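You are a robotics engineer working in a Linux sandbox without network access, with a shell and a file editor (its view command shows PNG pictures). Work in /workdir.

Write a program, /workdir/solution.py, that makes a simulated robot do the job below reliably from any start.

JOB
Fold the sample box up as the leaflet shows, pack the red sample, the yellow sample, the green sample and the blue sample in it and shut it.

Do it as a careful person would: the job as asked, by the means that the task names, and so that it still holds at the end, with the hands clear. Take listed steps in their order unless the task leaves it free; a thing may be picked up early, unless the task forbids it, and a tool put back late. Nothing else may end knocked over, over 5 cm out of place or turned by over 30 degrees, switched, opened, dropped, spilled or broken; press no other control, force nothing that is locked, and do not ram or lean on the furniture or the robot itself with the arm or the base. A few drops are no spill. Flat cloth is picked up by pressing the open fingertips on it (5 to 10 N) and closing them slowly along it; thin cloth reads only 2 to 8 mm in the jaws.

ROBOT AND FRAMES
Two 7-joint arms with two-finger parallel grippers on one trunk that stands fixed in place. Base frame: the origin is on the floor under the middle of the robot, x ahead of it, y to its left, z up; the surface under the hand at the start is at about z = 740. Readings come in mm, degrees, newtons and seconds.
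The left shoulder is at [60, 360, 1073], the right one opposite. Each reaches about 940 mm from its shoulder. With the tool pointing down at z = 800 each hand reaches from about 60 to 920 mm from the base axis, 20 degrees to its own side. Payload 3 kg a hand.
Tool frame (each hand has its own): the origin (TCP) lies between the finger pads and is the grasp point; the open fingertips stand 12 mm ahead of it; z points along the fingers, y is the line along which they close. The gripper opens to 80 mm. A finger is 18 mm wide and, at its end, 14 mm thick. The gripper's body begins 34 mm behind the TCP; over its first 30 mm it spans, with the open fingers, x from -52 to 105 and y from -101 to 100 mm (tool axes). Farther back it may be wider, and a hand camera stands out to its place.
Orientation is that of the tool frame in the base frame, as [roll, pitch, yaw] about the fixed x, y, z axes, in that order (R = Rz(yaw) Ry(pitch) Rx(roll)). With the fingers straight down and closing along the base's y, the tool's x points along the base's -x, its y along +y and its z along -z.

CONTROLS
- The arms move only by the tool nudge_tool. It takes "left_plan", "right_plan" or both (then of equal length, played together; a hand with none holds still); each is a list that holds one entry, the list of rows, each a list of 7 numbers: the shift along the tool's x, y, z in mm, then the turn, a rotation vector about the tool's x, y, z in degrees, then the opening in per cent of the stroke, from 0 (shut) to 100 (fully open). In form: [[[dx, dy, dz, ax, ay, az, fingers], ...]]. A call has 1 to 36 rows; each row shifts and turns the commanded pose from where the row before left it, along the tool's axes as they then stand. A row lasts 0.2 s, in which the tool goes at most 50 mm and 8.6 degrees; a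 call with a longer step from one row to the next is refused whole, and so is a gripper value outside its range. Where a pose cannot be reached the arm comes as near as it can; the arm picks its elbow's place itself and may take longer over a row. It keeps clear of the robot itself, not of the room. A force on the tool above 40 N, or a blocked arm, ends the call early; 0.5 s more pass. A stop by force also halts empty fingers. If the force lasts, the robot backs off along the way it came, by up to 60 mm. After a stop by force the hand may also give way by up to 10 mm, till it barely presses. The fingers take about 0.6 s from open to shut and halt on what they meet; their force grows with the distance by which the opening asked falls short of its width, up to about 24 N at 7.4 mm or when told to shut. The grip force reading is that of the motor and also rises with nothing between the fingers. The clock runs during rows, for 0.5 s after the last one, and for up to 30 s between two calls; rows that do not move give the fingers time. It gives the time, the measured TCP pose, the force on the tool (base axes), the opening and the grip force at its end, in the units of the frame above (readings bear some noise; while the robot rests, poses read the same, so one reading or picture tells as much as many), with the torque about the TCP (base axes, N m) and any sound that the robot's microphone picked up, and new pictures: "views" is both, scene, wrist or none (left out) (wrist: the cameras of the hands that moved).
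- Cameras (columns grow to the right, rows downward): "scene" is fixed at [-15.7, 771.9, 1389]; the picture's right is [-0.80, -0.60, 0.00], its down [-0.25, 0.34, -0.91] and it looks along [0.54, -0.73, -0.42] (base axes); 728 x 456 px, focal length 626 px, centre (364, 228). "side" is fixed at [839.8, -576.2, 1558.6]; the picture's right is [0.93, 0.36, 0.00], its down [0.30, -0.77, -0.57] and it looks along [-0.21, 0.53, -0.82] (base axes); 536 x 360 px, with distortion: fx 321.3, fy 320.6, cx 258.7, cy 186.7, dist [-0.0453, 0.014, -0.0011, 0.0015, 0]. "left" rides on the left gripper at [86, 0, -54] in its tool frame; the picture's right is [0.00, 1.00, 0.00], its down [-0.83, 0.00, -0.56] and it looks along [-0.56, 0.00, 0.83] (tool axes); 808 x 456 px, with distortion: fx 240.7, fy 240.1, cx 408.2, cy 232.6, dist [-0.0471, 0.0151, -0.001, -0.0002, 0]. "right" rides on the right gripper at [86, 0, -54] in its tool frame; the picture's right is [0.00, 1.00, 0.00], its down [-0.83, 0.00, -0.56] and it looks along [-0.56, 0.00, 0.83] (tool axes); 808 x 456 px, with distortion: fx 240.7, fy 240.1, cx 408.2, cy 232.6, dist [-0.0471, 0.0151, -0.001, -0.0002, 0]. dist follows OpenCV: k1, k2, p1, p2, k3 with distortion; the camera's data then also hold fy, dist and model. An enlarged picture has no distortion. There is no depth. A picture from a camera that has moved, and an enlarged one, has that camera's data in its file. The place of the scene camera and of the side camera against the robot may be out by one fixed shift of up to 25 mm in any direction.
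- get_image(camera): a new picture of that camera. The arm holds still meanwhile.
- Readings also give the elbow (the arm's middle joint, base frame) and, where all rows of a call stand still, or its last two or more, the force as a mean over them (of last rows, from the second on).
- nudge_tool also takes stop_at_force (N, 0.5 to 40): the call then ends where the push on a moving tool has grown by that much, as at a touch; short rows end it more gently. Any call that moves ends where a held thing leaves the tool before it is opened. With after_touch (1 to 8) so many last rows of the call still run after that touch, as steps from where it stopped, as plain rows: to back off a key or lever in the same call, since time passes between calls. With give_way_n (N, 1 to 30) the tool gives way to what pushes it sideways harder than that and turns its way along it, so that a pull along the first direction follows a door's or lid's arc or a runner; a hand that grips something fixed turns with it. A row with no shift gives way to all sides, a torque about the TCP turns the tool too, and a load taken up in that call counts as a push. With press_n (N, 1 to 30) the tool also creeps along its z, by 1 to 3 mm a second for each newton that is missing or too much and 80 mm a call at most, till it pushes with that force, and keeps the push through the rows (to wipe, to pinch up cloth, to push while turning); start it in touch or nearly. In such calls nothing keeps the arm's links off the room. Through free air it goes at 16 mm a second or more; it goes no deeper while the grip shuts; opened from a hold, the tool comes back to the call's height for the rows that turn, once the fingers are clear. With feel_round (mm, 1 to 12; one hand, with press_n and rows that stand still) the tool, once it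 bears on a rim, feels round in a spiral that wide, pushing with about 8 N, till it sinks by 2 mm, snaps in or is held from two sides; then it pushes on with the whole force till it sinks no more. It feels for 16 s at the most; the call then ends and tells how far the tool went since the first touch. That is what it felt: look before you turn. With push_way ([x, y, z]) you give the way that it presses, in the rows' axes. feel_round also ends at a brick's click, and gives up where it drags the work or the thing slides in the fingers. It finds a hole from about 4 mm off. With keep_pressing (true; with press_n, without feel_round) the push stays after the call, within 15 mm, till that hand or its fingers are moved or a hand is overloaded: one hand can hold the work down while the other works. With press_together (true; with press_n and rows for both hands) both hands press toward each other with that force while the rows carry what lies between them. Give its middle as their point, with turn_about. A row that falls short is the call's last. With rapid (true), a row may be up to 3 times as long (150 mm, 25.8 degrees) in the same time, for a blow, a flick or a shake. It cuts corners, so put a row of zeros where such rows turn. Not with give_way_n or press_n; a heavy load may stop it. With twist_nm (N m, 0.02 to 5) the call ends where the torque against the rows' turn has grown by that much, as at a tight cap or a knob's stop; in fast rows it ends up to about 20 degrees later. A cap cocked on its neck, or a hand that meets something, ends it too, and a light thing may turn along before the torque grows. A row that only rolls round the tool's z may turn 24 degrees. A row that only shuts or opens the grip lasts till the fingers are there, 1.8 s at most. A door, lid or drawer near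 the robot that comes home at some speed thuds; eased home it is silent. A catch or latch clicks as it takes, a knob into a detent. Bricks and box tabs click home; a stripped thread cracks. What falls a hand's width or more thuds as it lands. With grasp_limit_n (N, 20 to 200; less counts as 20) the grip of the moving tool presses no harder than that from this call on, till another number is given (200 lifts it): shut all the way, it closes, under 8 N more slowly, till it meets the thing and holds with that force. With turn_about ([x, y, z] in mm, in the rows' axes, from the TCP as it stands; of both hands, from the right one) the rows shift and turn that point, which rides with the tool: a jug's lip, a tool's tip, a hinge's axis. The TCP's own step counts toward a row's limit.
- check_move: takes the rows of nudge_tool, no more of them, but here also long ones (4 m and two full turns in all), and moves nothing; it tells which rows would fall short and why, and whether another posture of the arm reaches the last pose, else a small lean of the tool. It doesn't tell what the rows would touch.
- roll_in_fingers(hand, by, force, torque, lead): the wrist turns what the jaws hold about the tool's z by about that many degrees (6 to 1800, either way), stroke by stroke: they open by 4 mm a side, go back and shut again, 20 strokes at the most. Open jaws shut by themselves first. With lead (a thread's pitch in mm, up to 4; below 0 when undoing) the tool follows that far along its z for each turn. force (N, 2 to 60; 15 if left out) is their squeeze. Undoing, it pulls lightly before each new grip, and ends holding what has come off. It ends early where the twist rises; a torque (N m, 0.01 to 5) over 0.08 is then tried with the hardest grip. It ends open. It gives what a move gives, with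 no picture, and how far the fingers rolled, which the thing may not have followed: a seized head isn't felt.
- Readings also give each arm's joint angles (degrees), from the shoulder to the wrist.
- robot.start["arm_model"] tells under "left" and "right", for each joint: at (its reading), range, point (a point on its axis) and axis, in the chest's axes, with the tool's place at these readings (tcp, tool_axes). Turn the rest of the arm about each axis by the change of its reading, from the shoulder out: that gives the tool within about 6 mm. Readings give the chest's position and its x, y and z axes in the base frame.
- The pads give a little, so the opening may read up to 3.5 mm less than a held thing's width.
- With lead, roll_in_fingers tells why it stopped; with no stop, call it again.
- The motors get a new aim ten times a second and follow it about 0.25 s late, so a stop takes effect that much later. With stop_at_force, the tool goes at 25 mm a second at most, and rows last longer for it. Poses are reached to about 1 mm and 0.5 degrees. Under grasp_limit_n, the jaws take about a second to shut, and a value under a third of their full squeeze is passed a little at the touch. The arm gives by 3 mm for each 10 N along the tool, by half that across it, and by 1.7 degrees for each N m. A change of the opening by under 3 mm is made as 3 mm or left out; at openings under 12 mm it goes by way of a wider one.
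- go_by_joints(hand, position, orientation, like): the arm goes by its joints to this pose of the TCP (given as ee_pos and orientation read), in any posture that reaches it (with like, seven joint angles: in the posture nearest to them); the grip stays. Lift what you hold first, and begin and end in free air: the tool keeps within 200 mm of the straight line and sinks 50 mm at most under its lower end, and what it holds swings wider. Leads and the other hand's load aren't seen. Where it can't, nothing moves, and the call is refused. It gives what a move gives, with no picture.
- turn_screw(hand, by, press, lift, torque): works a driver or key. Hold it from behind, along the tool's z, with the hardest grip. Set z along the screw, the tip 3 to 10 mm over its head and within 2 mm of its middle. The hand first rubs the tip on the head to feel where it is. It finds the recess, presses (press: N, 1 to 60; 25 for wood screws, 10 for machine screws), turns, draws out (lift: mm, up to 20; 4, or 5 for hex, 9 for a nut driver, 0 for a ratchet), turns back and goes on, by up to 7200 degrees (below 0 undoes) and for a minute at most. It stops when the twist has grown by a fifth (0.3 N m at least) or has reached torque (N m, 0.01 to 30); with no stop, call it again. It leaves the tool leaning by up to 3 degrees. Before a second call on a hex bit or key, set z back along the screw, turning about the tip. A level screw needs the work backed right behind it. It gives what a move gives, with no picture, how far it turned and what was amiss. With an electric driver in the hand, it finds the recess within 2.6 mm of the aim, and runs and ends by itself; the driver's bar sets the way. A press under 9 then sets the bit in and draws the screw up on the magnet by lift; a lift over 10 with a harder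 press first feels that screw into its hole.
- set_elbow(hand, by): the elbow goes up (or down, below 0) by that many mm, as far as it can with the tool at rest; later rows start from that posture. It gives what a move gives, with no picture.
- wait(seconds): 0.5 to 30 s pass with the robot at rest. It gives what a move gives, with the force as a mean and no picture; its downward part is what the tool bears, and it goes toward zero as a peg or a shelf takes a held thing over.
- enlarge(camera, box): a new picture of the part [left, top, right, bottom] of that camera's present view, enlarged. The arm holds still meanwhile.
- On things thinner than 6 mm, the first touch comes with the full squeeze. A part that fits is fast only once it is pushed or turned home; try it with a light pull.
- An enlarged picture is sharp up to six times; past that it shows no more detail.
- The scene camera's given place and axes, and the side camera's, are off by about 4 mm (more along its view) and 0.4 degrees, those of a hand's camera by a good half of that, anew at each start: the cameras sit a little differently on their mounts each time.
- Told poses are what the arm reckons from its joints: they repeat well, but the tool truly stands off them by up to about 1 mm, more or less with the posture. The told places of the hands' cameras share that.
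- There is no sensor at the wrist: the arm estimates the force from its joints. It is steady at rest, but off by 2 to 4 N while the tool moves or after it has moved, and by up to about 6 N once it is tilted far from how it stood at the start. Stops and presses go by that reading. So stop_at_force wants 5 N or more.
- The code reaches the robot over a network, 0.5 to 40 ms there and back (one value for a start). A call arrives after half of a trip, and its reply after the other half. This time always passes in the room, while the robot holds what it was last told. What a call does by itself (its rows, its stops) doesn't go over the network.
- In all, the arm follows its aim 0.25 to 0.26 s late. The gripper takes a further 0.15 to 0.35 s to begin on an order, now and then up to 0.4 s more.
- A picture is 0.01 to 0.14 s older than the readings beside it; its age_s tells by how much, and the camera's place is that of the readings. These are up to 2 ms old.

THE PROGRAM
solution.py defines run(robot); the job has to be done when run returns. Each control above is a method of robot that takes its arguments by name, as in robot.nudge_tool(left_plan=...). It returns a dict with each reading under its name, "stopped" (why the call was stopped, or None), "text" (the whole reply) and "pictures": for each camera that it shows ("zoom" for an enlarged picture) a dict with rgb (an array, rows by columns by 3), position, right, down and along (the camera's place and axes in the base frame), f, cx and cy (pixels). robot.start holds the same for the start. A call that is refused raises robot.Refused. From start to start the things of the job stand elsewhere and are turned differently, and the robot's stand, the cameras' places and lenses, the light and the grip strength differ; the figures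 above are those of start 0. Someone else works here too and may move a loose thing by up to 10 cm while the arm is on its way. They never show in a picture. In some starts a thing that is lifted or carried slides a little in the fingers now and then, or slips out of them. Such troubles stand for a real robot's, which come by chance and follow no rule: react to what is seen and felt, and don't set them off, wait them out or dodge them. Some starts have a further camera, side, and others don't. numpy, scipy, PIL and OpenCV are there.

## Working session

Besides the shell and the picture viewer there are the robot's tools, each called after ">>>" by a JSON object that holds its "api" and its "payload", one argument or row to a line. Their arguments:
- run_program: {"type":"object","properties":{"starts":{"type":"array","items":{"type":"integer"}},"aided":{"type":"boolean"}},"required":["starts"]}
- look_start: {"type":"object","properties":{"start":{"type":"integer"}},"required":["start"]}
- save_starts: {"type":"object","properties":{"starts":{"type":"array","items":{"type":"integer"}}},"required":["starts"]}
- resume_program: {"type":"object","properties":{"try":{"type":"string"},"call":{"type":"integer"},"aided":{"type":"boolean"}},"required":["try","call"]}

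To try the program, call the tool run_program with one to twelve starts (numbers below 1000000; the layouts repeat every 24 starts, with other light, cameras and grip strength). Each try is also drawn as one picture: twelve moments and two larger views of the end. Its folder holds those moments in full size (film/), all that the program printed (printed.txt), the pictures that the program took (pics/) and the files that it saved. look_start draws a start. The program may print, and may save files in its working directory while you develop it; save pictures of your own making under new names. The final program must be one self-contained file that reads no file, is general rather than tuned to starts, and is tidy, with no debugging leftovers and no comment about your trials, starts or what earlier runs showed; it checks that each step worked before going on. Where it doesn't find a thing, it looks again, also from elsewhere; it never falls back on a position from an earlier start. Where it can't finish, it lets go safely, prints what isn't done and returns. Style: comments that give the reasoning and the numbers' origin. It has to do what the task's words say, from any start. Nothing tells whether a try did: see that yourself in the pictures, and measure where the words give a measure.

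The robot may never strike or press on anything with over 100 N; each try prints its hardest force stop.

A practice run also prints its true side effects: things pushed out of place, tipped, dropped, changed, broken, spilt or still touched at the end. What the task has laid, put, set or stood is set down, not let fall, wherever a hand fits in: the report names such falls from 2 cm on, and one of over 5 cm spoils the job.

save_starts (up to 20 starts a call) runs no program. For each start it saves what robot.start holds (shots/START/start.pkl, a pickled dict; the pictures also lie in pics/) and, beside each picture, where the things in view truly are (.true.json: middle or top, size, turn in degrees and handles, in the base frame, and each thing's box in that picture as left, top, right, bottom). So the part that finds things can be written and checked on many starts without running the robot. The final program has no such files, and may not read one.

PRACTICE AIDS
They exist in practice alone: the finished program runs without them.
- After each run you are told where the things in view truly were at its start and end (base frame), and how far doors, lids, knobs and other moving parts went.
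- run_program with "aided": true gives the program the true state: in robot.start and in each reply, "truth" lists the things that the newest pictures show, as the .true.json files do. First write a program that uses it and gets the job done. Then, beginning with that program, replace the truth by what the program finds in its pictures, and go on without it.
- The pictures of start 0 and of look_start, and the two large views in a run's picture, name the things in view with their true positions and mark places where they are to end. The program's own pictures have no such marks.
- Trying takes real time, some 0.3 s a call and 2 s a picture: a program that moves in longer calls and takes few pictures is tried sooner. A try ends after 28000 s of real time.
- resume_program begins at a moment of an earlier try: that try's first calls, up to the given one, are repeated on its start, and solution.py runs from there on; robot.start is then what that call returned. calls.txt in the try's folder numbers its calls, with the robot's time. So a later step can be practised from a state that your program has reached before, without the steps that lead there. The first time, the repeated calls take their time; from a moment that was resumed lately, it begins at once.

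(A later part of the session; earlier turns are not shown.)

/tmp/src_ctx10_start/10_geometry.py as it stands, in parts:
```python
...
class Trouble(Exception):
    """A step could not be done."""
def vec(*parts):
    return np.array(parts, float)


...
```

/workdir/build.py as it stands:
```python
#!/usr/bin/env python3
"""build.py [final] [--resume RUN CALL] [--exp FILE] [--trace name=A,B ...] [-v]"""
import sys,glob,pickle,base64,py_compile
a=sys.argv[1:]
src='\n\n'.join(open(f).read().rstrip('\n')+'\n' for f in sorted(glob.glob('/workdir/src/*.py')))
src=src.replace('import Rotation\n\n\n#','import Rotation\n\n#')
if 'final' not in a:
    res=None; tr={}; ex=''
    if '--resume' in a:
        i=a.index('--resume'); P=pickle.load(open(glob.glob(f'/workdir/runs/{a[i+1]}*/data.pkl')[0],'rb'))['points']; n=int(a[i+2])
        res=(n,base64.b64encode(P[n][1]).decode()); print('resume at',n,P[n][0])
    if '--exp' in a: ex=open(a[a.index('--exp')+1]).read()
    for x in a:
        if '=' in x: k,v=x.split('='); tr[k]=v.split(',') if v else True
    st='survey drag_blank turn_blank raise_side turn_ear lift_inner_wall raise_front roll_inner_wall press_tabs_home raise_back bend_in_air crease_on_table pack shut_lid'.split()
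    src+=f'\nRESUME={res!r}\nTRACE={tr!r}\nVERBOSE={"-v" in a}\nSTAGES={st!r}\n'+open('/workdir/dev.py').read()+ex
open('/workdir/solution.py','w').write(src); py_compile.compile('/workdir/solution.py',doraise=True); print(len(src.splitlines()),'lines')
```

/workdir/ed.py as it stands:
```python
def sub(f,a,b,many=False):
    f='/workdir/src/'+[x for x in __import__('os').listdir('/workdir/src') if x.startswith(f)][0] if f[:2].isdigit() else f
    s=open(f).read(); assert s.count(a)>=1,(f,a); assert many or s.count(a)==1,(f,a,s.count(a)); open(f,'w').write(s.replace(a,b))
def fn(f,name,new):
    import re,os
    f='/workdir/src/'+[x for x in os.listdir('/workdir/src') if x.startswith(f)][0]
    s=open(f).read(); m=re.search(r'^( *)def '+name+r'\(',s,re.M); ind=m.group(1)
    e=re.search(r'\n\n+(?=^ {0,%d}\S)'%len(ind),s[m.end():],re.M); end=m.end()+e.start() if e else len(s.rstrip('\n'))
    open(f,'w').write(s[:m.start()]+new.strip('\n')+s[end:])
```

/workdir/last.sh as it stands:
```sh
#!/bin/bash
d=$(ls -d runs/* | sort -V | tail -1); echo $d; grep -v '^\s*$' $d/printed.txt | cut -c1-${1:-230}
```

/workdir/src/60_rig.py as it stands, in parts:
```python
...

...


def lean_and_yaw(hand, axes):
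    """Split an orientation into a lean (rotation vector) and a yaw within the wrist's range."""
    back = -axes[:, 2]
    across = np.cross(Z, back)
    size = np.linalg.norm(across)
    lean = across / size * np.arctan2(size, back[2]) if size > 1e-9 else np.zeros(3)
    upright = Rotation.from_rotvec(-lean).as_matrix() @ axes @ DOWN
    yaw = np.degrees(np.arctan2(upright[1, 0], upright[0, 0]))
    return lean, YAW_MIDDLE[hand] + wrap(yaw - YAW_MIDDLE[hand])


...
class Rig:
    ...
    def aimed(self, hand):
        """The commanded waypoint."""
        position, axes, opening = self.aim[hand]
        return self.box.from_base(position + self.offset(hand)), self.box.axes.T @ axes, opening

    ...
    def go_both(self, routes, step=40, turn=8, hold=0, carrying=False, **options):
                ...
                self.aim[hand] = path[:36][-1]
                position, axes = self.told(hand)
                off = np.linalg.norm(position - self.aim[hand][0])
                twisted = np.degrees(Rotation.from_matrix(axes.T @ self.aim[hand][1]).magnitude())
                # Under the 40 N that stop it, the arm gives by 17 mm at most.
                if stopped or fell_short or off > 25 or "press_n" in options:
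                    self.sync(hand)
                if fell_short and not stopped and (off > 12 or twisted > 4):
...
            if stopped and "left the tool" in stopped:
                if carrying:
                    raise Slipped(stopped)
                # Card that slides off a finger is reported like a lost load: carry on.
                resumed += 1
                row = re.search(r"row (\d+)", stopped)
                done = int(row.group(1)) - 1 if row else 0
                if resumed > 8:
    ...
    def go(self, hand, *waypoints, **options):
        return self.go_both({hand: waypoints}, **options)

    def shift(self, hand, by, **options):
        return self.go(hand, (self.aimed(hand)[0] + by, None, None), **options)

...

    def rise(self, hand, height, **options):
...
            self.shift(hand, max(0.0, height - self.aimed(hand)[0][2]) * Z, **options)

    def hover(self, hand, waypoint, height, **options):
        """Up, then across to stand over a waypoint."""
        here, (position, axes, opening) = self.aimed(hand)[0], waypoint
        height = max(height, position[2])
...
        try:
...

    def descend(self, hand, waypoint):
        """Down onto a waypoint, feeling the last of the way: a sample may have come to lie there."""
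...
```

```bash
cd /workdir; ./last.sh 200 | grep -v "blue true\|unwind"
```

```text
runs/078_start4
=== drop green -20 150 85 30 at 597
   left cost0 askew0 aside0 lean0 open34 (582,-171)->(578,-173,1)
moving the green sample: test
       red true [ 41. -22.  17.] 1.0 tilt 0 | seen [ 41. -23.  18.] 0 0 0 packed True
       yellow true [42. 24. 17.] 0.0 tilt 0 | seen [45. 22. 18.] -1 0 0 packed True
       green true [-17. 153.  14.] -149.0 tilt 0 | seen [-19. 151.  16.] 30 0 0 packed False
>> #618 pack['green'] t=1249 real=30
   left cost0 askew0 aside0 lean0 open50 (598,1)->(578,-173,1)
   off [ 3.7  3.2 14.1] -1 tilt 0 BW45 |618,-148,0 y0 t0
#647 look2 ok 401/424 1s d(0.1,-0.6,0.8) NS85/90 BW44/45 LID2/0
#653 look2 ok 400/423 9s d(0.2,-0.7,0.8) NS86/90 BW44/45 LID2/0
   after:
       red true [ 40. -23.  17.] 1.0 tilt 0 | seen [ 39. -23.  18.] 1 0 0 packed True
       yellow true [42. 23. 17.] 0.0 tilt 0 | seen [41. 24. 18.] 1 0 0 packed True
       green true [-37. -21.  17.] -180.0 tilt 0 | seen [-38. -21.  18.] 1 0 0 packed True
=== drop green -30 66 85 0 at 653
   left cost0 askew0 aside0 lean0 open34 (581,-171)->(579,-172,1)
moving the green sample: test
#675 see green d(6.9,-7.7,1) tilt5 0s
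       red true [ 40. -23.  17.] 1.0 tilt 0 | seen [ 39. -23.  18.] 1 0 0 packed True
       yellow true [42. 23. 17.] 0.0 tilt 0 | seen [41. 24. 18.] 1 0 0 packed True
       green true [-29.  68.  34.] -180.0 tilt 5 | seen [-23.  60.  18.] 1 0 0 packed False
>> #675 pack['green'] t=1349 real=137
   left cost0 askew0 aside0 lean0 open50 (595,-89)->(579,-172,1)
#685 see2 green [584.9 -81.9 775.9] yaw0 slope4 roll4 ([588.0, -81.0, 775.0], -180.0, 5)
   off [ 9.5 91.2 31.1] -1 tilt 5 BW45 |618,-148,0 y0 t0
#691 look2 ok 364/421 0s d(0.2,-0.5,0.8) NS86/90 BW43/45 LID2/0
#691 see2 green [586.6 -81.4 775.2] yaw1 slope0 roll2 ([588.0, -81.0, 775.0], -180.0, 5)
   left cost0 askew0 aside0 lean0 open50 (585,-82)->(578,-172,1)
#702 see2 green [590.  -81.4 771.4] yaw1 slope0 roll-2 ([588.0, -81.0, 775.0], -180.0, 5)
   off [-1.5  2.  14.1] 0 tilt 0 BW44 |619,-148,0 y0 t0
#720 look2 ok 401/421 0s d(-0.8,-0.5,0.8) NS86/90 BW44/44 LID2/0
#726 look2 ok 397/420 9s d(-0.8,-0.3,0.8) NS86/90 BW43/44 LID2/0
   after:
       red true [ 41. -23.  17.] 1.0 tilt 0 | seen [ 39. -23.  18.] 0 0 0 packed True
       yellow true [42. 23. 17.] 0.0 tilt 0 | seen [42. 23. 18.] 0 0 0 packed True
       green true [-41. -21.  17.] -179.0 tilt 0 | seen [-42. -22.  18.] 2 0 0 packed True
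=== drop green 40 0 80 60 at 726
   left cost0 askew0 aside0 lean0 open34 (576,-171)->(578,-172,1)
moving the green sample: test
#748 see green d(6.0,-8.0,1) tilt0 0s
       red true [ 41. -23.  17.] 1.0 tilt 0 | seen [ 39. -23.  18.] 0 0 0 packed True
       yellow true [42. 23. 17.] 0.0 tilt 0 | seen [42. 23. 18.] 0 0 0 packed True
       green true [ 42. -15.  48.] -126.0 tilt 0 | seen [ 47. -23.  18.] 55 0 0 packed True
>> #748 pack['green'] t=1484 real=279
#754 look2 ok 397/420 9s d(-0.8,-0.3,0.8) NS86/90 BW43/44 LID2/0
#754 see2 green [ 661.9 -162.9  786.8] yaw54 slope-3 roll-32 ([660.0, -163.0, 789.0], -126.0, 0)
   after:
       red true [ 40. -23.  17.] 1.0 tilt 0 | seen [ 40. -23.  18.] 1 0 0 packed True
       yellow true [42. 23. 17.] 0.0 tilt 0 | seen [41. 22. 18.] -1 0 0 packed True
       green true [ 42. -15.  48.] -126.0 tilt 0 | seen [ 43. -15.  46.] 54 -3 -32 packed False
=== drop green -30 62 85 90 at 754
   left cost0 askew0 aside0 lean0 open34 (662,-163)->(579,-172,1)
#762 see2 green [ 657.1 -170.1  781.2] yaw55 slope12 roll8 ([660.0, -163.0, 789.0], -126.0, 0)
   off [81.4  8.8 45.1] 53 tilt 0 BW44 |619,-148,0 y0 t0
       red true [ 40. -23.  17.] 1.0 tilt 0 | seen [ 40. -23.  18.] 1 0 0 packed True
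       yellow true [42. 23. 17.] 0.0 tilt 0 | seen [41. 22. 18.] -1 0 0 packed True
       green true [ 42. -15.  48.] -126.0 tilt 0 | seen [ 39. -22.  40.] 55 12 8 packed False
>> #762 pack['green'] t=1523 real=327
  #763 TXT ['left hand out of reach, approached as far as the arm can: row 5 (row 5: the arm is stretched; short by 22.0 mm and 0.0 degrees)']
TROUBLE the left hand cannot reach its place
   after:
       red true [ 40. -23.  17.] 1.0 tilt 0 | seen [ 40. -23.  18.] 1 0 0 packed True
       yellow true [42. 23. 17.] 0.0 tilt 0 | seen [41. 22. 18.] -1 0 0 packed True
       green true [ 42. -15.  48.] -126.0 tilt 0 | seen [ 39. -22.  40.] 55 12 8 packed False
=== drop green 0 -110 130 20 at 763
   left cost0 askew0 aside0 lean0 open34 (657,-170)->(579,-172,1)
#770 see2 green [ 658.2 -167.5  791.2] yaw55 slope12 roll0 ([660.0, -163.0, 789.0], -126.0, 0)
   off [81.4  8.8 45.1] 53 tilt 0 BW44 |619,-148,0 y0 t0
       red true [ 40. -23.  17.] 1.0 tilt 0 | seen [ 40. -23.  18.] 1 0 0 packed True
       yellow true [42. 23. 17.] 0.0 tilt 0 | seen [41. 22. 18.] -1 0 0 packed True
       green true [ 42. -15.  48.] -126.0 tilt 0 | seen [ 40. -20.  50.] 55 12 0 packed False
>> #770 pack['green'] t=1534 real=340
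   right cost0 askew0 aside0 lean0 open50 (658,-167)->(579,-172,1)
#780 see2 green [ 661.7 -160.9  784.1] yaw54 slope-2 roll0 ([660.0, -163.0, 789.0], -126.0, 0)
   off [81.4  8.8 45.1] 53 tilt 0 BW44 |619,-148,0 y0 t0
#787 look2 ok 400/422 0s d(-0.8,-0.4,0.8) NS86/90 BW43/44 LID2/0
#787 see2 green [ 662.4 -162.8  786.8] yaw54 slope-4 roll-30 ([660.0, -163.0, 789.0], -126.0, 0)
   right cost5 askew-40 aside0 lean0 open60 (662,-161)->(783,-168,0)
#797 see2 green [ 663.  -163.5  790.9] yaw54 slope-8 roll-8 ([660.0, -163.0, 789.0], -126.0, 0)
   off [-10.    0.   14.1] -1 tilt 0 BW44 |619,-148,0 y0 t0
   right cost0 askew0 aside0 lean0 open50 (771,-169)->(579,-172,1)
   off [ 2.5 -0.1 14.1] 0 tilt 0 BW44 |619,-148,0 y0 t0
#836 look2 ok 404/425 0s d(-0.7,-0.6,0.8) NS86/90 BW43/44 LID2/0
#842 look2 ok 402/421 0s d(-1.0,-0.4,0.8) NS86/90 BW43/44 LID2/0
   after:
       red true [ 41. -23.  17.] 1.0 tilt 0 | seen [ 39. -23.  18.] 1 0 0 packed True
       yellow true [42. 23. 17.] 0.0 tilt 0 | seen [41. 23. 18.] 1 0 0 packed True
       green true [-37. -23.  17.] -179.0 tilt 0 | seen [-38. -23.  18.] 1 0 0 packed True
END 842 NS90 NBE91 FBE90 WT85 IW94 BW44 FL74 NW93 FWG96 |619,-148,0 y0 t0 real=476
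```

```bash
cd /workdir; cat > /tmp/p4.py <<'EOF'
import sys; sys.path.insert(0,'/workdir')
from ed import *
sub('60','''def lean_and_yaw(hand, axes):''','''class OutOfReach(Trouble):
    """The arm has ended well short of its aim."""


def lean_and_yaw(hand, axes):''')
sub('60','raise Trouble(f"the {hand} hand cannot reach its place")','raise OutOfReach(f"the {hand} hand cannot reach its place")')
fn('60','rise','''
    def rise(self, hand, height, **options):
        """Straight up, so that no finger drags over the card; a stretched arm goes as far as it can."""
        with suppress(OutOfReach):
            self.shift(hand, max(0.0, height - self.aimed(hand)[0][2]) * Z, **options)
''')
fn('60','hover','''
    def hover(self, hand, waypoint, height, **options):
        """Up, then across to stand over a waypoint."""
        here, (position, axes, opening) = self.aimed(hand)[0], waypoint
        height = max(height, position[2])
        over = (vec(*position[:2], height), axes, opening)
        try:
            self.go(hand, (vec(*here[:2], max(height, here[2])), None, None), over, **options)
        except OutOfReach:  # what it lost on the way up, it makes good here
            self.go(hand, over, **options)
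''')
EOF
python3 /tmp/p4.py; ./build.py
```

```text
2349 lines
```

>>> {"api": "run_program", "payload": {
  "starts": [3,5,7,8,9,12,14,15,17,18,19,20],
  "aided": true
}}

```text
start 3: the program ran to its end; ended at 1592 s after 746 calls; force stops 1, the hardest at 42 N; side effects: none; picture: runs/079_start3/film.png
truly, at the start (base frame, mm): sample box middle [643.0, -192.0, 741.0], turned 156.0 degrees; red sample middle [565.0, -1.0, 755.0], turned -180.0 degrees; sample box inside top [642.0, -193.0, 743.0], turned 156.0 degrees; yellow sample middle [761.0, 11.0, 755.0], turned 35.0 degrees; green sample middle [755.0, 111.0, 755.0], turned 13.0 degrees; blue sample middle [595.0, 72.0, 755.0], turned 128.0 degrees; leaflet middle [737.0, 410.0, 873.0], turned -90.0 degrees; piston needle middle [397.0, 210.0, 772.0], turned 90.0 degrees; piston needle middle [397.0, 260.0, 772.0], turned 90.0 degrees; sample box lid middle [567.0, -359.0, 741.0], turned to -0.0 degrees (shut 90.0, open 0.0); sample box right lid wing middle [471.0, -318.0, 741.0], turned to 0.0 degrees (shut 90.0, open 0.0); sample box back wall middle [604.0, -277.0, 741.0], turned to -0.0 degrees (shut 90.0, open 0.0); piston needle middle [397.0, 310.0, 772.0], turned 90.0 degrees; sample box right back ear middle [500.0, -230.0, 741.0], turned to 0.0 degrees (shut 90.0, open 0.0); sample box lid flap middle [532.0, -436.0, 741.0], turned to 0.0 degrees (shut 90.0, open 0.0); sample box inner wall middle [703.0, -59.0, 741.0], turned to 0.0 degrees (shut 90.0, open 0.0)
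truly, at the end (base frame, mm): sample box middle [599.0, -185.0, 741.0], turned -180.0 degrees; red sample middle [640.0, -217.0, 758.0], turned 3.0 degrees; sample box inside top [599.0, -187.0, 743.0], turned -180.0 degrees; yellow sample middle [641.0, -163.0, 758.0], turned 1.0 degrees; green sample middle [558.0, -211.0, 758.0], turned 0.0 degrees; blue sample middle [555.0, -164.0, 758.0], turned -179.0 degrees; sample box lid middle [599.0, -192.0, 785.0], turned to 93.9 degrees (shut 90.0, open 0.0); sample box back wall middle [599.0, -258.0, 764.0], turned to 87.3 degrees (shut 90.0, open 0.0); sample box right back ear middle [533.0, -254.0, 764.0], turned to 89.8 degrees (shut 90.0, open 0.0); sample box right lid wing middle [513.0, -190.0, 768.0], turned to 94.1 degrees (shut 90.0, open 0.0); sample box wall top middle [598.0, -116.0, 787.0], turned to 85.2 degrees (shut 90.0, open 0.0); sample box right side middle [507.0, -186.0, 764.0], turned to 90.5 degrees (shut 90.0, open 0.0); sample box left back ear middle [665.0, -253.0, 764.0], turned to 89.5 degrees (shut 90.0, open 0.0); sample box left lid wing middle [684.0, -189.0, 768.0], turned to 96.2 degrees (shut 90.0, open 0.0); sample box lid flap middle [598.0, -125.0, 765.0], turned to 85.7 degrees (shut 90.0, open 0.0); sample box inner wall middle [598.0, -120.0, 765.0], turned to 93.9 degrees (shut 90.0, open 0.0)
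truly, parts that move: sample box lid turns from 90 (shut) to 0 (open) degrees: -0 at the start, -6 to 93.9 on the way, 93.9 at the end; sample box right lid wing turns from 90 (shut) to 0 (open) degrees: 0 at the start, 0 to 158.4 on the way, 94.1 at the end; sample box back wall turns from 90 (shut) to 0 (open) degrees: -0 at the start, -1.6 to 90.6 on the way, 87.3 at the end; sample box right back ear turns from 90 (shut) to 0 (open) degrees: 0 at the start, -50.3 to 168.7 on the way, 89.8 at the end; sample box lid flap turns from 90 (shut) to 0 (open) degrees: 0 at the start, 0 to 129.3 on the way, 85.7 at the end; sample box inner wall turns from 90 (shut) to 0 (open) degrees: 0 at the start, -0.5 to 112.2 on the way, 93.9 at the end; sample box left lid wing turns from 90 (shut) to 0 (open) degrees: 0 at the start, 0 to 161.9 on the way, 96.2 at the end; sample box left back ear turns from 90 (shut) to 0 (open) degrees: 0 at the start, -50.7 to 165.8 on the way, 89.5 at the end

start 5: the program ran to its end; ended at 1663 s after 783 calls; force stops 2, the hardest at 396 N; side effects: none; picture: runs/079_start5/film.png
truly, at the start (base frame, mm): sample box middle [679.0, -192.0, 741.0], turned -170.0 degrees; red sample middle [829.0, -5.0, 755.0], turned -24.0 degrees; sample box inside top [679.0, -193.0, 743.0], turned -170.0 degrees; yellow sample middle [731.0, 60.0, 755.0], turned 165.0 degrees; green sample middle [731.0, 161.0, 755.0], turned -9.0 degrees; blue sample middle [842.0, 92.0, 755.0], turned -96.0 degrees; sample box right side middle [567.0, -211.0, 741.0], turned to 0.0 degrees (shut 90.0, open 0.0); sample box right back ear middle [583.0, -304.0, 741.0], turned to 0.0 degrees (shut 90.0, open 0.0); sample box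 right front ear middle [550.0, -116.0, 741.0], turned to -0.0 degrees (shut 90.0, open 0.0); piston needle middle [447.0, 260.0, 772.0], turned 90.0 degrees; sample box right lid wing middle [609.0, -393.0, 741.0], turned to 0.0 degrees (shut 90.0, open 0.0); piston needle middle [447.0, 310.0, 772.0], turned 90.0 degrees; sample box back wall middle [695.0, -285.0, 741.0], turned to -0.0 degrees (shut 90.0, open 0.0); piston needle middle [447.0, 360.0, 772.0], turned 90.0 degrees; sample box front wall middle [663.0, -99.0, 741.0], turned to -0.0 degrees (shut 90.0, open 0.0); valve spring middle [399.0, 260.0, 760.0], turned 90.0 degrees
truly, at the end (base frame, mm): sample box middle [623.0, -171.0, 741.0], turned -180.0 degrees; red sample middle [662.0, -196.0, 758.0], turned 0.0 degrees; sample box inside top [623.0, -173.0, 743.0], turned -180.0 degrees; yellow sample middle [661.0, -148.0, 758.0], turned -180.0 degrees; green sample middle [586.0, -194.0, 758.0], turned 0.0 degrees; blue sample middle [587.0, -148.0, 758.0], turned 1.0 degrees; sample box lid middle [623.0, -178.0, 785.0], turned to 94.2 degrees (shut 90.0, open 0.0); sample box back wall middle [624.0, -244.0, 764.0], turned to 87.3 degrees (shut 90.0, open 0.0); sample box right back ear middle [558.0, -240.0, 764.0], turned to 89.6 degrees (shut 90.0, open 0.0); sample box right lid wing middle [537.0, -176.0, 768.0], turned to 92.6 degrees (shut 90.0, open 0.0); sample box wall top middle [623.0, -103.0, 787.0], turned to 80.8 degrees (shut 90.0, open 0.0); sample box right side middle [532.0, -172.0, 764.0], turned to 90.2 degrees (shut 90.0, open 0.0); sample box left back ear middle [689.0, -240.0, 764.0], turned to 89.4 degrees (shut 90.0, open 0.0); sample box left lid wing middle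 [709.0, -176.0, 768.0], turned to 95.8 degrees (shut 90.0, open 0.0); sample box lid flap middle [623.0, -111.0, 765.0], turned to 85.5 degrees (shut 90.0, open 0.0); sample box inner wall middle [623.0, -107.0, 765.0], turned to 98.2 degrees (shut 90.0, open 0.0)
truly, parts that move: sample box right side turns from 90 (shut) to 0 (open) degrees: 0 at the start, -2.1 to 148.8 on the way, 90.2 at the end; sample box right back ear turns from 90 (shut) to 0 (open) degrees: 0 at the start, -37.2 to 167 on the way, 89.6 at the end; sample box right front ear turns from 90 (shut) to 0 (open) degrees: -0 at the start, -37.2 to 154.4 on the way, 89.6 at the end; sample box right lid wing turns from 90 (shut) to 0 (open) degrees: 0 at the start, 0 to 156.1 on the way, 92.6 at the end; sample box back wall turns from 90 (shut) to 0 (open) degrees: -0 at the start, -0.8 to 90.6 on the way, 87.3 at the end; sample box front wall turns from 90 (shut) to 0 (open) degrees: -0 at the start, -0 to 90.7 on the way, 89.4 at the end; sample box lid turns from 90 (shut) to 0 (open) degrees: -0 at the start, -5.3 to 94.2 on the way, 94.2 at the end; sample box inner wall turns from 90 (shut) to 0 (open) degrees: 0 at the start, -0.6 to 109.9 on the way, 98.2 at the end

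start 7: the program ran to its end; ended at 1535 s after 707 calls; force stops 0; side effects: none; picture: runs/079_start7/film.png
truly, at the start (base frame, mm): sample box middle [676.0, -297.0, 741.0], turned 155.0 degrees; red sample middle [578.0, -58.0, 755.0], turned 93.0 degrees; sample box inside top [675.0, -298.0, 743.0], turned 155.0 degrees; yellow sample middle [649.0, 12.0, 755.0], turned -105.0 degrees; green sample middle [805.0, 23.0, 755.0], turned -130.0 degrees; blue sample middle [795.0, -80.0, 755.0], turned 176.0 degrees; leaflet middle [737.0, 310.0, 873.0], turned -90.0 degrees; sample box right back ear middle [533.0, -334.0, 741.0], turned to 0.0 degrees (shut 90.0, open 0.0); piston needle middle [397.0, 160.0, 772.0], turned 90.0 degrees; sample box back wall middle [636.0, -382.0, 741.0], turned to -0.0 degrees (shut 90.0, open 0.0); piston needle middle [397.0, 210.0, 772.0], turned 90.0 degrees; piston needle middle [397.0, 110.0, 772.0], turned 90.0 degrees; sample box right side middle [573.0, -249.0, 741.0], turned to 0.0 degrees (shut 90.0, open 0.0); sample box right lid wing middle [504.0, -422.0, 741.0], turned to 0.0 degrees (shut 90.0, open 0.0); blue bonnet middle [413.0, 290.0, 770.0], turned 90.0 degrees; sample box lid middle [599.0, -463.0, 741.0], turned to -0.0 degrees (shut 90.0, open 0.0)
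truly, at the end (base frame, mm): sample box middle [595.0, -229.0, 741.0], turned -180.0 degrees; red sample middle [639.0, -250.0, 758.0], turned 1.0 degrees; sample box inside top [595.0, -230.0, 743.0], turned -180.0 degrees; yellow sample middle [639.0, -206.0, 758.0], turned -179.0 degrees; green sample middle [556.0, -253.0, 758.0], turned 1.0 degrees; blue sample middle [558.0, -205.0, 758.0], turned -180.0 degrees; sample box lid middle [595.0, -236.0, 785.0], turned to 93.9 degrees (shut 90.0, open 0.0); sample box back wall middle [596.0, -301.0, 764.0], turned to 87.4 degrees (shut 90.0, open 0.0); sample box right back ear middle [530.0, -297.0, 764.0], turned to 90.4 degrees (shut 90.0, open 0.0); sample box right lid wing middle [510.0, -234.0, 768.0], turned to 95.8 degrees (shut 90.0, open 0.0); sample box wall top middle [595.0, -160.0, 787.0], turned to 80.2 degrees (shut 90.0, open 0.0); sample box right side middle [504.0, -229.0, 764.0], turned to 90.6 degrees (shut 90.0, open 0.0); sample box left back ear middle [662.0, -296.0, 764.0], turned to 90.9 degrees (shut 90.0, open 0.0); sample box left lid wing middle [680.0, -233.0, 768.0], turned to 96.1 degrees (shut 90.0, open 0.0); sample box lid flap middle [595.0, -168.0, 765.0], turned to 85.8 degrees (shut 90.0, open 0.0); sample box inner wall middle [595.0, -164.0, 766.0], turned to 98.8 degrees (shut 90.0, open 0.0)
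truly, parts that move: sample box right back ear turns from 90 (shut) to 0 (open) degrees: 0 at the start, -59.5 to 165.3 on the way, 90.4 at the end; sample box back wall turns from 90 (shut) to 0 (open) degrees: -0 at the start, -0.2 to 90.6 on the way, 87.4 at the end; sample box right side turns from 90 (shut) to 0 (open) degrees: 0 at the start, -1.3 to 154.9 on the way, 90.6 at the end; sample box right lid wing turns from 90 (shut) to 0 (open) degrees: 0 at the start, 0 to 161.3 on the way, 95.8 at the end; sample box lid turns from 90 (shut) to 0 (open) degrees: -0 at the start, -2.1 to 93.9 on the way, 93.9 at the end; sample box right front ear turns from 90 (shut) to 0 (open) degrees: -0 at the start, -59.6 to 150 on the way, 89.6 at the end; sample box left back ear turns from 90 (shut) to 0 (open) degrees: 0 at the start, -43.3 to 171.2 on the way, 90.9 at the end; sample box left side turns from 90 (shut) to 0 (open) degrees: 0 at the start, 0 to 150.5 on the way, 90 at the end

start 8: the program ran to its end; ended at 1108 s after 540 calls; force stops 6, the hardest at 53 N; side effects: none; picture: runs/079_start8/film.png
truly, at the start (base frame, mm): sample box middle [650.0, -245.0, 741.0], turned -169.0 degrees; red sample middle [660.0, 96.0, 755.0], turned 15.0 degrees; sample box inside top [650.0, -247.0, 743.0], turned -169.0 degrees; yellow sample middle [591.0, -15.0, 755.0], turned -133.0 degrees; green sample middle [753.0, -14.0, 755.0], turned -131.0 degrees; blue sample middle [871.0, 40.0, 755.0], turned 45.0 degrees; piston needle middle [397.0, 210.0, 772.0], turned 90.0 degrees; piston needle middle [397.0, 260.0, 772.0], turned 90.0 degrees; sample box right side middle [538.0, -266.0, 741.0], turned to 0.0 degrees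 (shut 90.0, open 0.0); piston needle middle [397.0, 310.0, 772.0], turned 90.0 degrees; sample box right back ear middle [555.0, -358.0, 741.0], turned to 0.0 degrees (shut 90.0, open 0.0); leaflet middle [737.0, 410.0, 873.0], turned -90.0 degrees; sample box right front ear middle [520.0, -171.0, 741.0], turned to -0.0 degrees (shut 90.0, open 0.0); valve spring middle [349.0, 210.0, 760.0], turned 90.0 degrees; needle stand middle [373.0, 260.0, 757.0], turned -90.0 degrees; valve spring middle [349.0, 260.0, 760.0], turned 90.0 degrees
truly, at the end (base frame, mm): sample box middle [611.0, -206.0, 742.0], turned -179.0 degrees; red sample middle [660.0, 96.0, 755.0], turned 15.0 degrees; sample box inside top [611.0, -208.0, 743.0], turned -179.0 degrees; yellow sample middle [591.0, 50.0, 755.0], turned -180.0 degrees; green sample middle [753.0, -14.0, 755.0], turned -131.0 degrees; blue sample middle [871.0, 40.0, 755.0], turned 45.0 degrees; sample box right back ear middle [546.0, -274.0, 764.0], turned to 91.5 degrees (shut 90.0, open 0.0); sample box left back ear middle [677.0, -274.0, 764.0], turned to 90.2 degrees (shut 90.0, open 0.0); sample box back wall middle [612.0, -300.0, 742.0], turned to -0.0 degrees (shut 90.0, open 0.0); sample box lid middle [613.0, -389.0, 741.0], turned to 0.0 degrees (shut 90.0, open 0.0); sample box right side middle [519.0, -207.0, 764.0], turned to 90.6 degrees (shut 90.0, open 0.0); sample box right lid wing middle [509.0, -393.0, 742.0], turned to 0.1 degrees (shut 90.0, open 0.0); sample box left side middle [702.0, -205.0, 764.0], turned to 90.5 degrees (shut 90.0, open 0.0); sample box inner wall middle [610.0, -125.0, 787.0], turned to 59.7 degrees (shut 90.0, open 0.0); sample box left lid wing middle [717.0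, -391.0, 742.0], turned to 0.2 degrees (shut 90.0, open 0.0); sample box right front ear middle [547.0, -137.0, 764.0], turned to 87.4 degrees (shut 90.0, open 0.0)
truly, parts that move: sample box right side turns from 90 (shut) to 0 (open) degrees: 0 at the start, -0.7 to 157.5 on the way, 90.6 at the end; sample box right back ear turns from 90 (shut) to 0 (open) degrees: 0 at the start, -68.4 to 168.3 on the way, 91.5 at the end; sample box right front ear turns from 90 (shut) to 0 (open) degrees: -0 at the start, -68.4 to 154.6 on the way, 87.4 at the end; sample box back wall turns from 90 (shut) to 0 (open) degrees: -0 at the start, -4.9 to 0.2 on the way, -0 at the end; sample box right lid wing turns from 90 (shut) to 0 (open) degrees: 0 at the start, 0 to 0.1 on the way, 0.1 at the end; sample box front wall turns from 90 (shut) to 0 (open) degrees: -0 at the start, -0 to 90.7 on the way, 45 at the end; sample box lid turns from 90 (shut) to 0 (open) degrees: -0 at the start, -0.1 to 3.5 on the way, 0 at the end; sample box inner wall turns from 90 (shut) to 0 (open) degrees: 0 at the start, -0.9 to 103.2 on the way, 59.7 at the end

start 9: the program ran to its end; ended at 1452 s after 661 calls; force stops 0; side effects: none; picture: runs/079_start9/film.png
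truly, at the start (base frame, mm): sample box middle [703.0, -107.0, 741.0], turned 174.0 degrees; red sample middle [743.0, 130.0, 755.0], turned -42.0 degrees; sample box inside top [703.0, -109.0, 743.0], turned 174.0 degrees; yellow sample middle [667.0, 237.0, 755.0], turned -164.0 degrees; green sample middle [567.0, 121.0, 755.0], turned 150.0 degrees; blue sample middle [820.0, 129.0, 755.0], turned 91.0 degrees; sample box right lid wing middle [581.0, -282.0, 741.0], turned to 0.0 degrees (shut 90.0, open 0.0); sample box right back ear middle [580.0, -189.0, 741.0], turned to 0.0 degrees (shut 90.0, open 0.0); sample box back wall middle [694.0, -201.0, 741.0], turned to -0.0 degrees (shut 90.0, open 0.0); sample box lid middle [685.0, -289.0, 741.0], turned to -0.0 degrees (shut 90.0, open 0.0); sample box right side middle [590.0, -95.0, 741.0], turned to 0.0 degrees (shut 90.0, open 0.0); sample box lid flap middle [676.0, -373.0, 741.0], turned to 0.0 degrees (shut 90.0, open 0.0); sample box left lid wing middle [788.0, -303.0, 741.0], turned to 0.0 degrees (shut 90.0, open 0.0); sample box left back ear middle [807.0, -212.0, 741.0], turned to 0.0 degrees (shut 90.0, open 0.0); sample box left side middle [817.0, -119.0, 741.0], turned to 0.0 degrees (shut 90.0, open 0.0); sample box right front ear middle [600.0, 1.0, 741.0], turned to -0.0 degrees (shut 90.0, open 0.0)
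truly, at the end (base frame, mm): sample box middle [598.0, -153.0, 741.0], turned -180.0 degrees; red sample middle [637.0, -175.0, 758.0], turned 1.0 degrees; sample box inside top [598.0, -154.0, 743.0], turned -180.0 degrees; yellow sample middle [640.0, -130.0, 758.0], turned -179.0 degrees; green sample middle [563.0, -179.0, 758.0], turned -179.0 degrees; blue sample middle [560.0, -132.0, 758.0], turned -180.0 degrees; sample box lid middle [598.0, -160.0, 785.0], turned to 93.6 degrees (shut 90.0, open 0.0); sample box back wall middle [599.0, -225.0, 764.0], turned to 87.3 degrees (shut 90.0, open 0.0); sample box right back ear middle [533.0, -221.0, 764.0], turned to 89.7 degrees (shut 90.0, open 0.0); sample box right lid wing middle [513.0, -158.0, 769.0], turned to 95.6 degrees (shut 90.0, open 0.0); sample box wall top middle [597.0, -84.0, 787.0], turned to 86.6 degrees (shut 90.0, open 0.0); sample box right side middle [507.0, -153.0, 764.0], turned to 90.6 degrees (shut 90.0, open 0.0); sample box left back ear middle [664.0, -221.0, 764.0], turned to 89.4 degrees (shut 90.0, open 0.0); sample box left lid wing middle [683.0, -156.0, 769.0], turned to 98.1 degrees (shut 90.0, open 0.0); sample box lid flap middle [597.0, -92.0, 766.0], turned to 86.0 degrees (shut 90.0, open 0.0); sample box inner wall middle [597.0, -88.0, 765.0], turned to 92.4 degrees (shut 90.0, open 0.0)
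truly, parts that move: sample box right lid wing turns from 90 (shut) to 0 (open) degrees: 0 at the start, 0 to 161 on the way, 95.6 at the end; sample box right back ear turns from 90 (shut) to 0 (open) degrees: 0 at the start, -58.7 to 168.4 on the way, 89.7 at the end; sample box back wall turns from 90 (shut) to 0 (open) degrees: -0 at the start, -1.1 to 90.6 on the way, 87.3 at the end; sample box lid turns from 90 (shut) to 0 (open) degrees: -0 at the start, -6 to 93.6 on the way, 93.6 at the end; sample box right side turns from 90 (shut) to 0 (open) degrees: 0 at the start, 0 to 154.6 on the way, 90.6 at the end; sample box lid flap turns from 90 (shut) to 0 (open) degrees: 0 at the start, 0 to 128.1 on the way, 86 at the end; sample box left lid wing turns from 90 (shut) to 0 (open) degrees: 0 at the start, 0 to 165 on the way, 98.1 at the end; sample box left back ear turns from 90 (shut) to 0 (open) degrees: 0 at the start, -54.4 to 165.7 on the way, 89.4 at the end

start 12: the program ran to its end; ended at 1388 s after 659 calls; force stops 0; side effects: none; picture: runs/079_start12/film.png
truly, at the start (base frame, mm): sample box middle [665.0, -275.0, 741.0], turned 178.0 degrees; red sample middle [569.0, -59.0, 755.0], turned 75.0 degrees; sample box inside top [664.0, -277.0, 743.0], turned 178.0 degrees; yellow sample middle [895.0, -137.0, 755.0], turned -149.0 degrees; green sample middle [636.0, -43.0, 755.0], turned -105.0 degrees; blue sample middle [739.0, -36.0, 755.0], turned 98.0 degrees; sample box right back ear middle [547.0, -365.0, 741.0], turned to 0.0 degrees (shut 90.0, open 0.0); leaflet middle [737.0, 310.0, 873.0], turned -90.0 degrees; sample box right lid wing middle [554.0, -458.0, 741.0], turned to 0.0 degrees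 (shut 90.0, open 0.0); sample box right side middle [550.0, -271.0, 741.0], turned to 0.0 degrees (shut 90.0, open 0.0); sample box back wall middle [661.0, -370.0, 741.0], turned to -0.0 degrees (shut 90.0, open 0.0); sample box lid middle [658.0, -459.0, 741.0], turned to 0.0 degrees (shut 90.0, open 0.0); piston needle middle [397.0, 160.0, 772.0], turned 90.0 degrees; piston needle middle [397.0, 110.0, 772.0], turned 90.0 degrees; sample box right front ear middle [554.0, -175.0, 741.0], turned to -0.0 degrees (shut 90.0, open 0.0); piston needle middle [397.0, 210.0, 772.0], turned 90.0 degrees
truly, at the end (base frame, mm): sample box middle [596.0, -222.0, 741.0], turned -180.0 degrees; red sample middle [636.0, -246.0, 758.0], turned 0.0 degrees; sample box inside top [596.0, -224.0, 743.0], turned -180.0 degrees; yellow sample middle [895.0, -137.0, 755.0], turned -149.0 degrees; green sample middle [622.0, 10.0, 755.0], turned 179.0 degrees; blue sample middle [739.0, -36.0, 755.0], turned 98.0 degrees; sample box wall top middle [595.0, -154.0, 787.0], turned to 85.2 degrees (shut 90.0, open 0.0); sample box inner wall middle [595.0, -157.0, 765.0], turned to 93.8 degrees (shut 90.0, open 0.0); sample box front wall middle [595.0, -150.0, 764.0], turned to 89.4 degrees (shut 90.0, open 0.0); sample box right front ear middle [533.0, -154.0, 764.0], turned to 89.6 degrees (shut 90.0, open 0.0); sample box left front ear middle [658.0, -153.0, 764.0], turned to 89.6 degrees (shut 90.0, open 0.0); sample box right side middle [504.0, -223.0, 764.0], turned to 90.1 degrees (shut 90.0, open 0.0); sample box lid flap middle [597.0, -410.0, 884.0], turned to 73.2 degrees (shut 90.0, open 0.0); sample box right lid wing middle [511.0, -363.0, 835.0], turned to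 94.7 degrees (shut 90.0, open 0.0); sample box left side middle [687.0, -222.0, 764.0], turned to 89.8 degrees (shut 90.0, open 0.0); sample box left lid wing middle [682.0, -362.0, 835.0], turned to 96.0 degrees (shut 90.0, open 0.0)
truly, parts that move: sample box right back ear turns from 90 (shut) to 0 (open) degrees: 0 at the start, -55.1 to 166.6 on the way, 90.4 at the end; sample box right lid wing turns from 90 (shut) to 0 (open) degrees: 0 at the start, 0 to 159.4 on the way, 94.7 at the end; sample box right side turns from 90 (shut) to 0 (open) degrees: 0 at the start, -0.2 to 153.6 on the way, 90.1 at the end; sample box back wall turns from 90 (shut) to 0 (open) degrees: -0 at the start, -1.2 to 45.3 on the way, 45.1 at the end; sample box lid turns from 90 (shut) to 0 (open) degrees: 0 at the start, -4.1 to 12.6 on the way, 0.5 at the end; sample box right front ear turns from 90 (shut) to 0 (open) degrees: -0 at the start, -55.1 to 152.4 on the way, 89.6 at the end; sample box left back ear turns from 90 (shut) to 0 (open) degrees: 0 at the start, -40.6 to 167.5 on the way, 90.6 at the end; sample box left side turns from 90 (shut) to 0 (open) degrees: 0 at the start, 0 to 149.8 on the way, 89.8 at the end

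start 14: the program ran to its end; ended at 1440 s after 659 calls; force stops 0; side effects: none; picture: runs/079_start14/film.png
truly, at the start (base frame, mm): sample box middle [630.0, -238.0, 741.0], turned 172.0 degrees; red sample middle [576.0, 124.0, 755.0], turned 50.0 degrees; sample box inside top [630.0, -240.0, 743.0], turned 172.0 degrees; yellow sample middle [766.0, -29.0, 755.0], turned -177.0 degrees; green sample middle [759.0, 37.0, 755.0], turned 41.0 degrees; blue sample middle [662.0, 53.0, 755.0], turned -59.0 degrees; sample box right back ear middle [504.0, -314.0, 741.0], turned to 0.0 degrees (shut 90.0, open 0.0); sample box right side middle [517.0, -222.0, 741.0], turned to 0.0 degrees (shut 90.0, open 0.0); sample box back wall middle [617.0, -331.0, 741.0], turned to -0.0 degrees (shut 90.0, open 0.0); sample box right lid wing middle [501.0, -407.0, 741.0], turned to 0.0 degrees (shut 90.0, open 0.0); leaflet middle [737.0, 410.0, 873.0], turned -90.0 degrees; sample box lid middle [604.0, -419.0, 741.0], turned to -0.0 degrees (shut 90.0, open 0.0); sample box right front ear middle [531.0, -126.0, 741.0], turned to -0.0 degrees (shut 90.0, open 0.0); sample box front wall middle [644.0, -145.0, 741.0], turned to -0.0 degrees (shut 90.0, open 0.0); sample box left back ear middle [730.0, -347.0, 741.0], turned to 0.0 degrees (shut 90.0, open 0.0); sample box wall top middle [648.0, -119.0, 741.0], turned to -0.0 degrees (shut 90.0, open 0.0)
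truly, at the end (base frame, mm): sample box middle [597.0, -181.0, 741.0], turned -180.0 degrees; red sample middle [639.0, -207.0, 758.0], turned 0.0 degrees; sample box inside top [597.0, -183.0, 743.0], turned -180.0 degrees; yellow sample middle [639.0, -160.0, 758.0], turned -180.0 degrees; green sample middle [558.0, -205.0, 758.0], turned 1.0 degrees; blue sample middle [558.0, -160.0, 758.0], turned 0.0 degrees; sample box lid middle [597.0, -188.0, 783.0], turned to 95.1 degrees (shut 90.0, open 0.0); sample box back wall middle [598.0, -254.0, 764.0], turned to 87.4 degrees (shut 90.0, open 0.0); sample box right back ear middle [532.0, -250.0, 764.0], turned to 90.0 degrees (shut 90.0, open 0.0); sample box right lid wing middle [511.0, -187.0, 766.0], turned to 94.7 degrees (shut 90.0, open 0.0); sample box wall top middle [596.0, -112.0, 787.0], turned to 86.1 degrees (shut 90.0, open 0.0); sample box right side middle [506.0, -182.0, 764.0], turned to 90.2 degrees (shut 90.0, open 0.0); sample box left back ear middle [664.0, -249.0, 764.0], turned to 89.9 degrees (shut 90.0, open 0.0); sample box left lid wing middle [683.0, -185.0, 767.0], turned to 95.2 degrees (shut 90.0, open 0.0); sample box inner wall middle [597.0, -116.0, 765.0], turned to 93.0 degrees (shut 90.0, open 0.0); sample box lid flap middle [597.0, -121.0, 762.0], turned to 84.5 degrees (shut 90.0, open 0.0)
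truly, parts that move: sample box right back ear turns from 90 (shut) to 0 (open) degrees: 0 at the start, -55.2 to 167.9 on the way, 90 at the end; sample box right side turns from 90 (shut) to 0 (open) degrees: 0 at the start, -0.2 to 153.6 on the way, 90.2 at the end; sample box back wall turns from 90 (shut) to 0 (open) degrees: -0 at the start, -0.4 to 90.6 on the way, 87.4 at the end; sample box right lid wing turns from 90 (shut) to 0 (open) degrees: 0 at the start, 0 to 159.4 on the way, 94.7 at the end; sample box lid turns from 90 (shut) to 0 (open) degrees: -0 at the start, -4.2 to 95.1 on the way, 95.1 at the end; sample box right front ear turns from 90 (shut) to 0 (open) degrees: -0 at the start, -55.3 to 155 on the way, 89.6 at the end; sample box front wall turns from 90 (shut) to 0 (open) degrees: -0 at the start, -0 to 90.6 on the way, 89.4 at the end; sample box left back ear turns from 90 (shut) to 0 (open) degrees: 0 at the start, -66.3 to 166.6 on the way, 89.9 at the end

start 15: the program ran to its end; ended at 1517 s after 720 calls; force stops 0; side effects: none; picture: runs/079_start15/film.png
truly, at the start (base frame, mm): sample box middle [685.0, -258.0, 741.0], turned 170.0 degrees; red sample middle [594.0, -10.0, 755.0], turned 105.0 degrees; sample box inside top [685.0, -260.0, 743.0], turned 170.0 degrees; yellow sample middle [529.0, -41.0, 755.0], turned -74.0 degrees; green sample middle [714.0, 4.0, 755.0], turned 177.0 degrees; blue sample middle [812.0, 24.0, 755.0], turned -9.0 degrees; piston needle middle [397.0, 160.0, 772.0], turned 90.0 degrees; piston needle middle [397.0, 210.0, 772.0], turned 90.0 degrees; sample box right lid wing middle [551.0, -424.0, 741.0], turned to 0.0 degrees (shut 90.0, open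 0.0); piston needle middle [397.0, 260.0, 772.0], turned 90.0 degrees; sample box right back ear middle [557.0, -331.0, 741.0], turned to 0.0 degrees (shut 90.0, open 0.0); sample box lid middle [653.0, -439.0, 741.0], turned to 0.0 degrees (shut 90.0, open 0.0); leaflet middle [737.0, 360.0, 873.0], turned -90.0 degrees; sample box back wall middle [669.0, -351.0, 741.0], turned to -0.0 degrees (shut 90.0, open 0.0); sample box lid flap middle [639.0, -522.0, 741.0], turned to 0.0 degrees (shut 90.0, open 0.0); needle stand middle [373.0, 210.0, 757.0], turned -90.0 degrees
truly, at the end (base frame, mm): sample box middle [599.0, -187.0, 741.0], turned -180.0 degrees; red sample middle [638.0, -209.0, 758.0], turned -179.0 degrees; sample box inside top [599.0, -189.0, 743.0], turned -180.0 degrees; yellow sample middle [643.0, -164.0, 758.0], turned 180.0 degrees; green sample middle [558.0, -213.0, 758.0], turned 180.0 degrees; blue sample middle [559.0, -166.0, 758.0], turned 0.0 degrees; sample box lid middle [600.0, -194.0, 785.0], turned to 94.1 degrees (shut 90.0, open 0.0); sample box back wall middle [600.0, -260.0, 764.0], turned to 87.3 degrees (shut 90.0, open 0.0); sample box right back ear middle [534.0, -256.0, 764.0], turned to 89.8 degrees (shut 90.0, open 0.0); sample box right lid wing middle [514.0, -193.0, 768.0], turned to 95.0 degrees (shut 90.0, open 0.0); sample box wall top middle [599.0, -119.0, 787.0], turned to 85.1 degrees (shut 90.0, open 0.0); sample box right side middle [508.0, -188.0, 764.0], turned to 90.0 degrees (shut 90.0, open 0.0); sample box left back ear middle [666.0, -255.0, 764.0], turned to 89.5 degrees (shut 90.0, open 0.0); sample box left lid wing middle [685.0, -191.0, 768.0], turned to 96.7 degrees (shut 90.0, open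 0.0); sample box lid flap middle [599.0, -127.0, 765.0], turned to 85.5 degrees (shut 90.0, open 0.0); sample box inner wall middle [599.0, -123.0, 765.0], turned to 94.0 degrees (shut 90.0, open 0.0)
truly, parts that move: sample box right lid wing turns from 90 (shut) to 0 (open) degrees: 0 at the start, 0 to 160 on the way, 95 at the end; sample box right back ear turns from 90 (shut) to 0 (open) degrees: 0 at the start, -46.9 to 169.8 on the way, 89.8 at the end; sample box lid turns from 90 (shut) to 0 (open) degrees: 0 at the start, -5.5 to 94.1 on the way, 94.1 at the end; sample box back wall turns from 90 (shut) to 0 (open) degrees: -0 at the start, -0.9 to 90.6 on the way, 87.3 at the end; sample box lid flap turns from 90 (shut) to 0 (open) degrees: 0 at the start, 0 to 129.5 on the way, 85.5 at the end; sample box right side turns from 90 (shut) to 0 (open) degrees: 0 at the start, -0.1 to 151.3 on the way, 90 at the end; sample box right front ear turns from 90 (shut) to 0 (open) degrees: -0 at the start, -46.9 to 152.5 on the way, 89.6 at the end; sample box left back ear turns from 90 (shut) to 0 (open) degrees: 0 at the start, -59.8 to 164.7 on the way, 89.5 at the end

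start 17: the program ran to its end; ended at 1465 s after 688 calls; force stops 0; side effects: none; picture: runs/079_start17/film.png
truly, at the start (base frame, mm): sample box middle [708.0, -108.0, 741.0], turned -179.0 degrees; red sample middle [612.0, 122.0, 755.0], turned 142.0 degrees; sample box inside top [708.0, -110.0, 743.0], turned -179.0 degrees; yellow sample middle [747.0, 193.0, 755.0], turned 75.0 degrees; green sample middle [734.0, 108.0, 755.0], turned -154.0 degrees; blue sample middle [834.0, 86.0, 755.0], turned 89.0 degrees; piston needle middle [447.0, 310.0, 772.0], turned 90.0 degrees; piston needle middle [447.0, 360.0, 772.0], turned 90.0 degrees; piston needle middle [447.0, 410.0, 772.0], turned 90.0 degrees; valve spring middle [399.0, 310.0, 760.0], turned 90.0 degrees; valve spring middle [399.0, 360.0, 760.0], turned 90.0 degrees; needle stand middle [423.0, 360.0, 757.0], turned -90.0 degrees; valve spring middle [399.0, 410.0, 760.0], turned 90.0 degrees; blue bonnet middle [463.0, 490.0, 770.0], turned 90.0 degrees; sample box right lid wing middle [607.0, -296.0, 741.0], turned to 0.0 degrees (shut 90.0, open 0.0); valve seat middle [383.0, 485.0, 752.0], turned 90.0 degrees
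truly, at the end (base frame, mm): sample box middle [619.0, -150.0, 741.0], turned -180.0 degrees; red sample middle [657.0, -174.0, 758.0], turned 180.0 degrees; sample box inside top [619.0, -152.0, 743.0], turned -180.0 degrees; yellow sample middle [655.0, -128.0, 758.0], turned 0.0 degrees; green sample middle [580.0, -175.0, 758.0], turned 180.0 degrees; blue sample middle [578.0, -130.0, 758.0], turned -180.0 degrees; sample box lid middle [619.0, -157.0, 784.0], turned to 94.6 degrees (shut 90.0, open 0.0); sample box back wall middle [619.0, -223.0, 764.0], turned to 87.5 degrees (shut 90.0, open 0.0); sample box right back ear middle [554.0, -218.0, 764.0], turned to 90.9 degrees (shut 90.0, open 0.0); sample box right lid wing middle [534.0, -155.0, 767.0], turned to 95.4 degrees (shut 90.0, open 0.0); sample box wall top middle [619.0, -82.0, 787.0], turned to 85.3 degrees (shut 90.0, open 0.0); sample box left back ear middle [685.0, -218.0, 764.0], turned to 90.8 degrees (shut 90.0, open 0.0); sample box right side middle [528.0, -150.0, 764.0], turned to 90.6 degrees (shut 90.0, open 0.0); sample box left lid wing middle [705.0, -155.0, 767.0], turned to 94.8 degrees (shut 90.0, open 0.0); sample box lid flap middle [619.0, -90.0, 763.0], turned to 85.1 degrees (shut 90.0, open 0.0); sample box inner wall middle [619.0, -86.0, 765.0], turned to 93.8 degrees (shut 90.0, open 0.0)
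truly, parts that move: sample box right lid wing turns from 90 (shut) to 0 (open) degrees: 0 at the start, 0 to 160.7 on the way, 95.4 at the end; sample box right back ear turns from 90 (shut) to 0 (open) degrees: 0 at the start, -63.7 to 165.7 on the way, 90.9 at the end; sample box lid turns from 90 (shut) to 0 (open) degrees: -0 at the start, -1.3 to 94.6 on the way, 94.6 at the end; sample box right front ear turns from 90 (shut) to 0 (open) degrees: -0 at the start, -63.7 to 152.7 on the way, 89.6 at the end; sample box lid flap turns from 90 (shut) to 0 (open) degrees: 0 at the start, 0 to 125.5 on the way, 85.1 at the end; sample box back wall turns from 90 (shut) to 0 (open) degrees: -0 at the start, -1.5 to 90.6 on the way, 87.5 at the end; sample box inner wall turns from 90 (shut) to 0 (open) degrees: 0 at the start, -0.9 to 108.3 on the way, 93.8 at the end; sample box right side turns from 90 (shut) to 0 (open) degrees: 0 at the start, -0.6 to 156.1 on the way, 90.6 at the end

start 18: the program ran to its end; ended at 1564 s after 723 calls; force stops 1, the hardest at 40 N; side effects: none; picture: runs/079_start18/film.png
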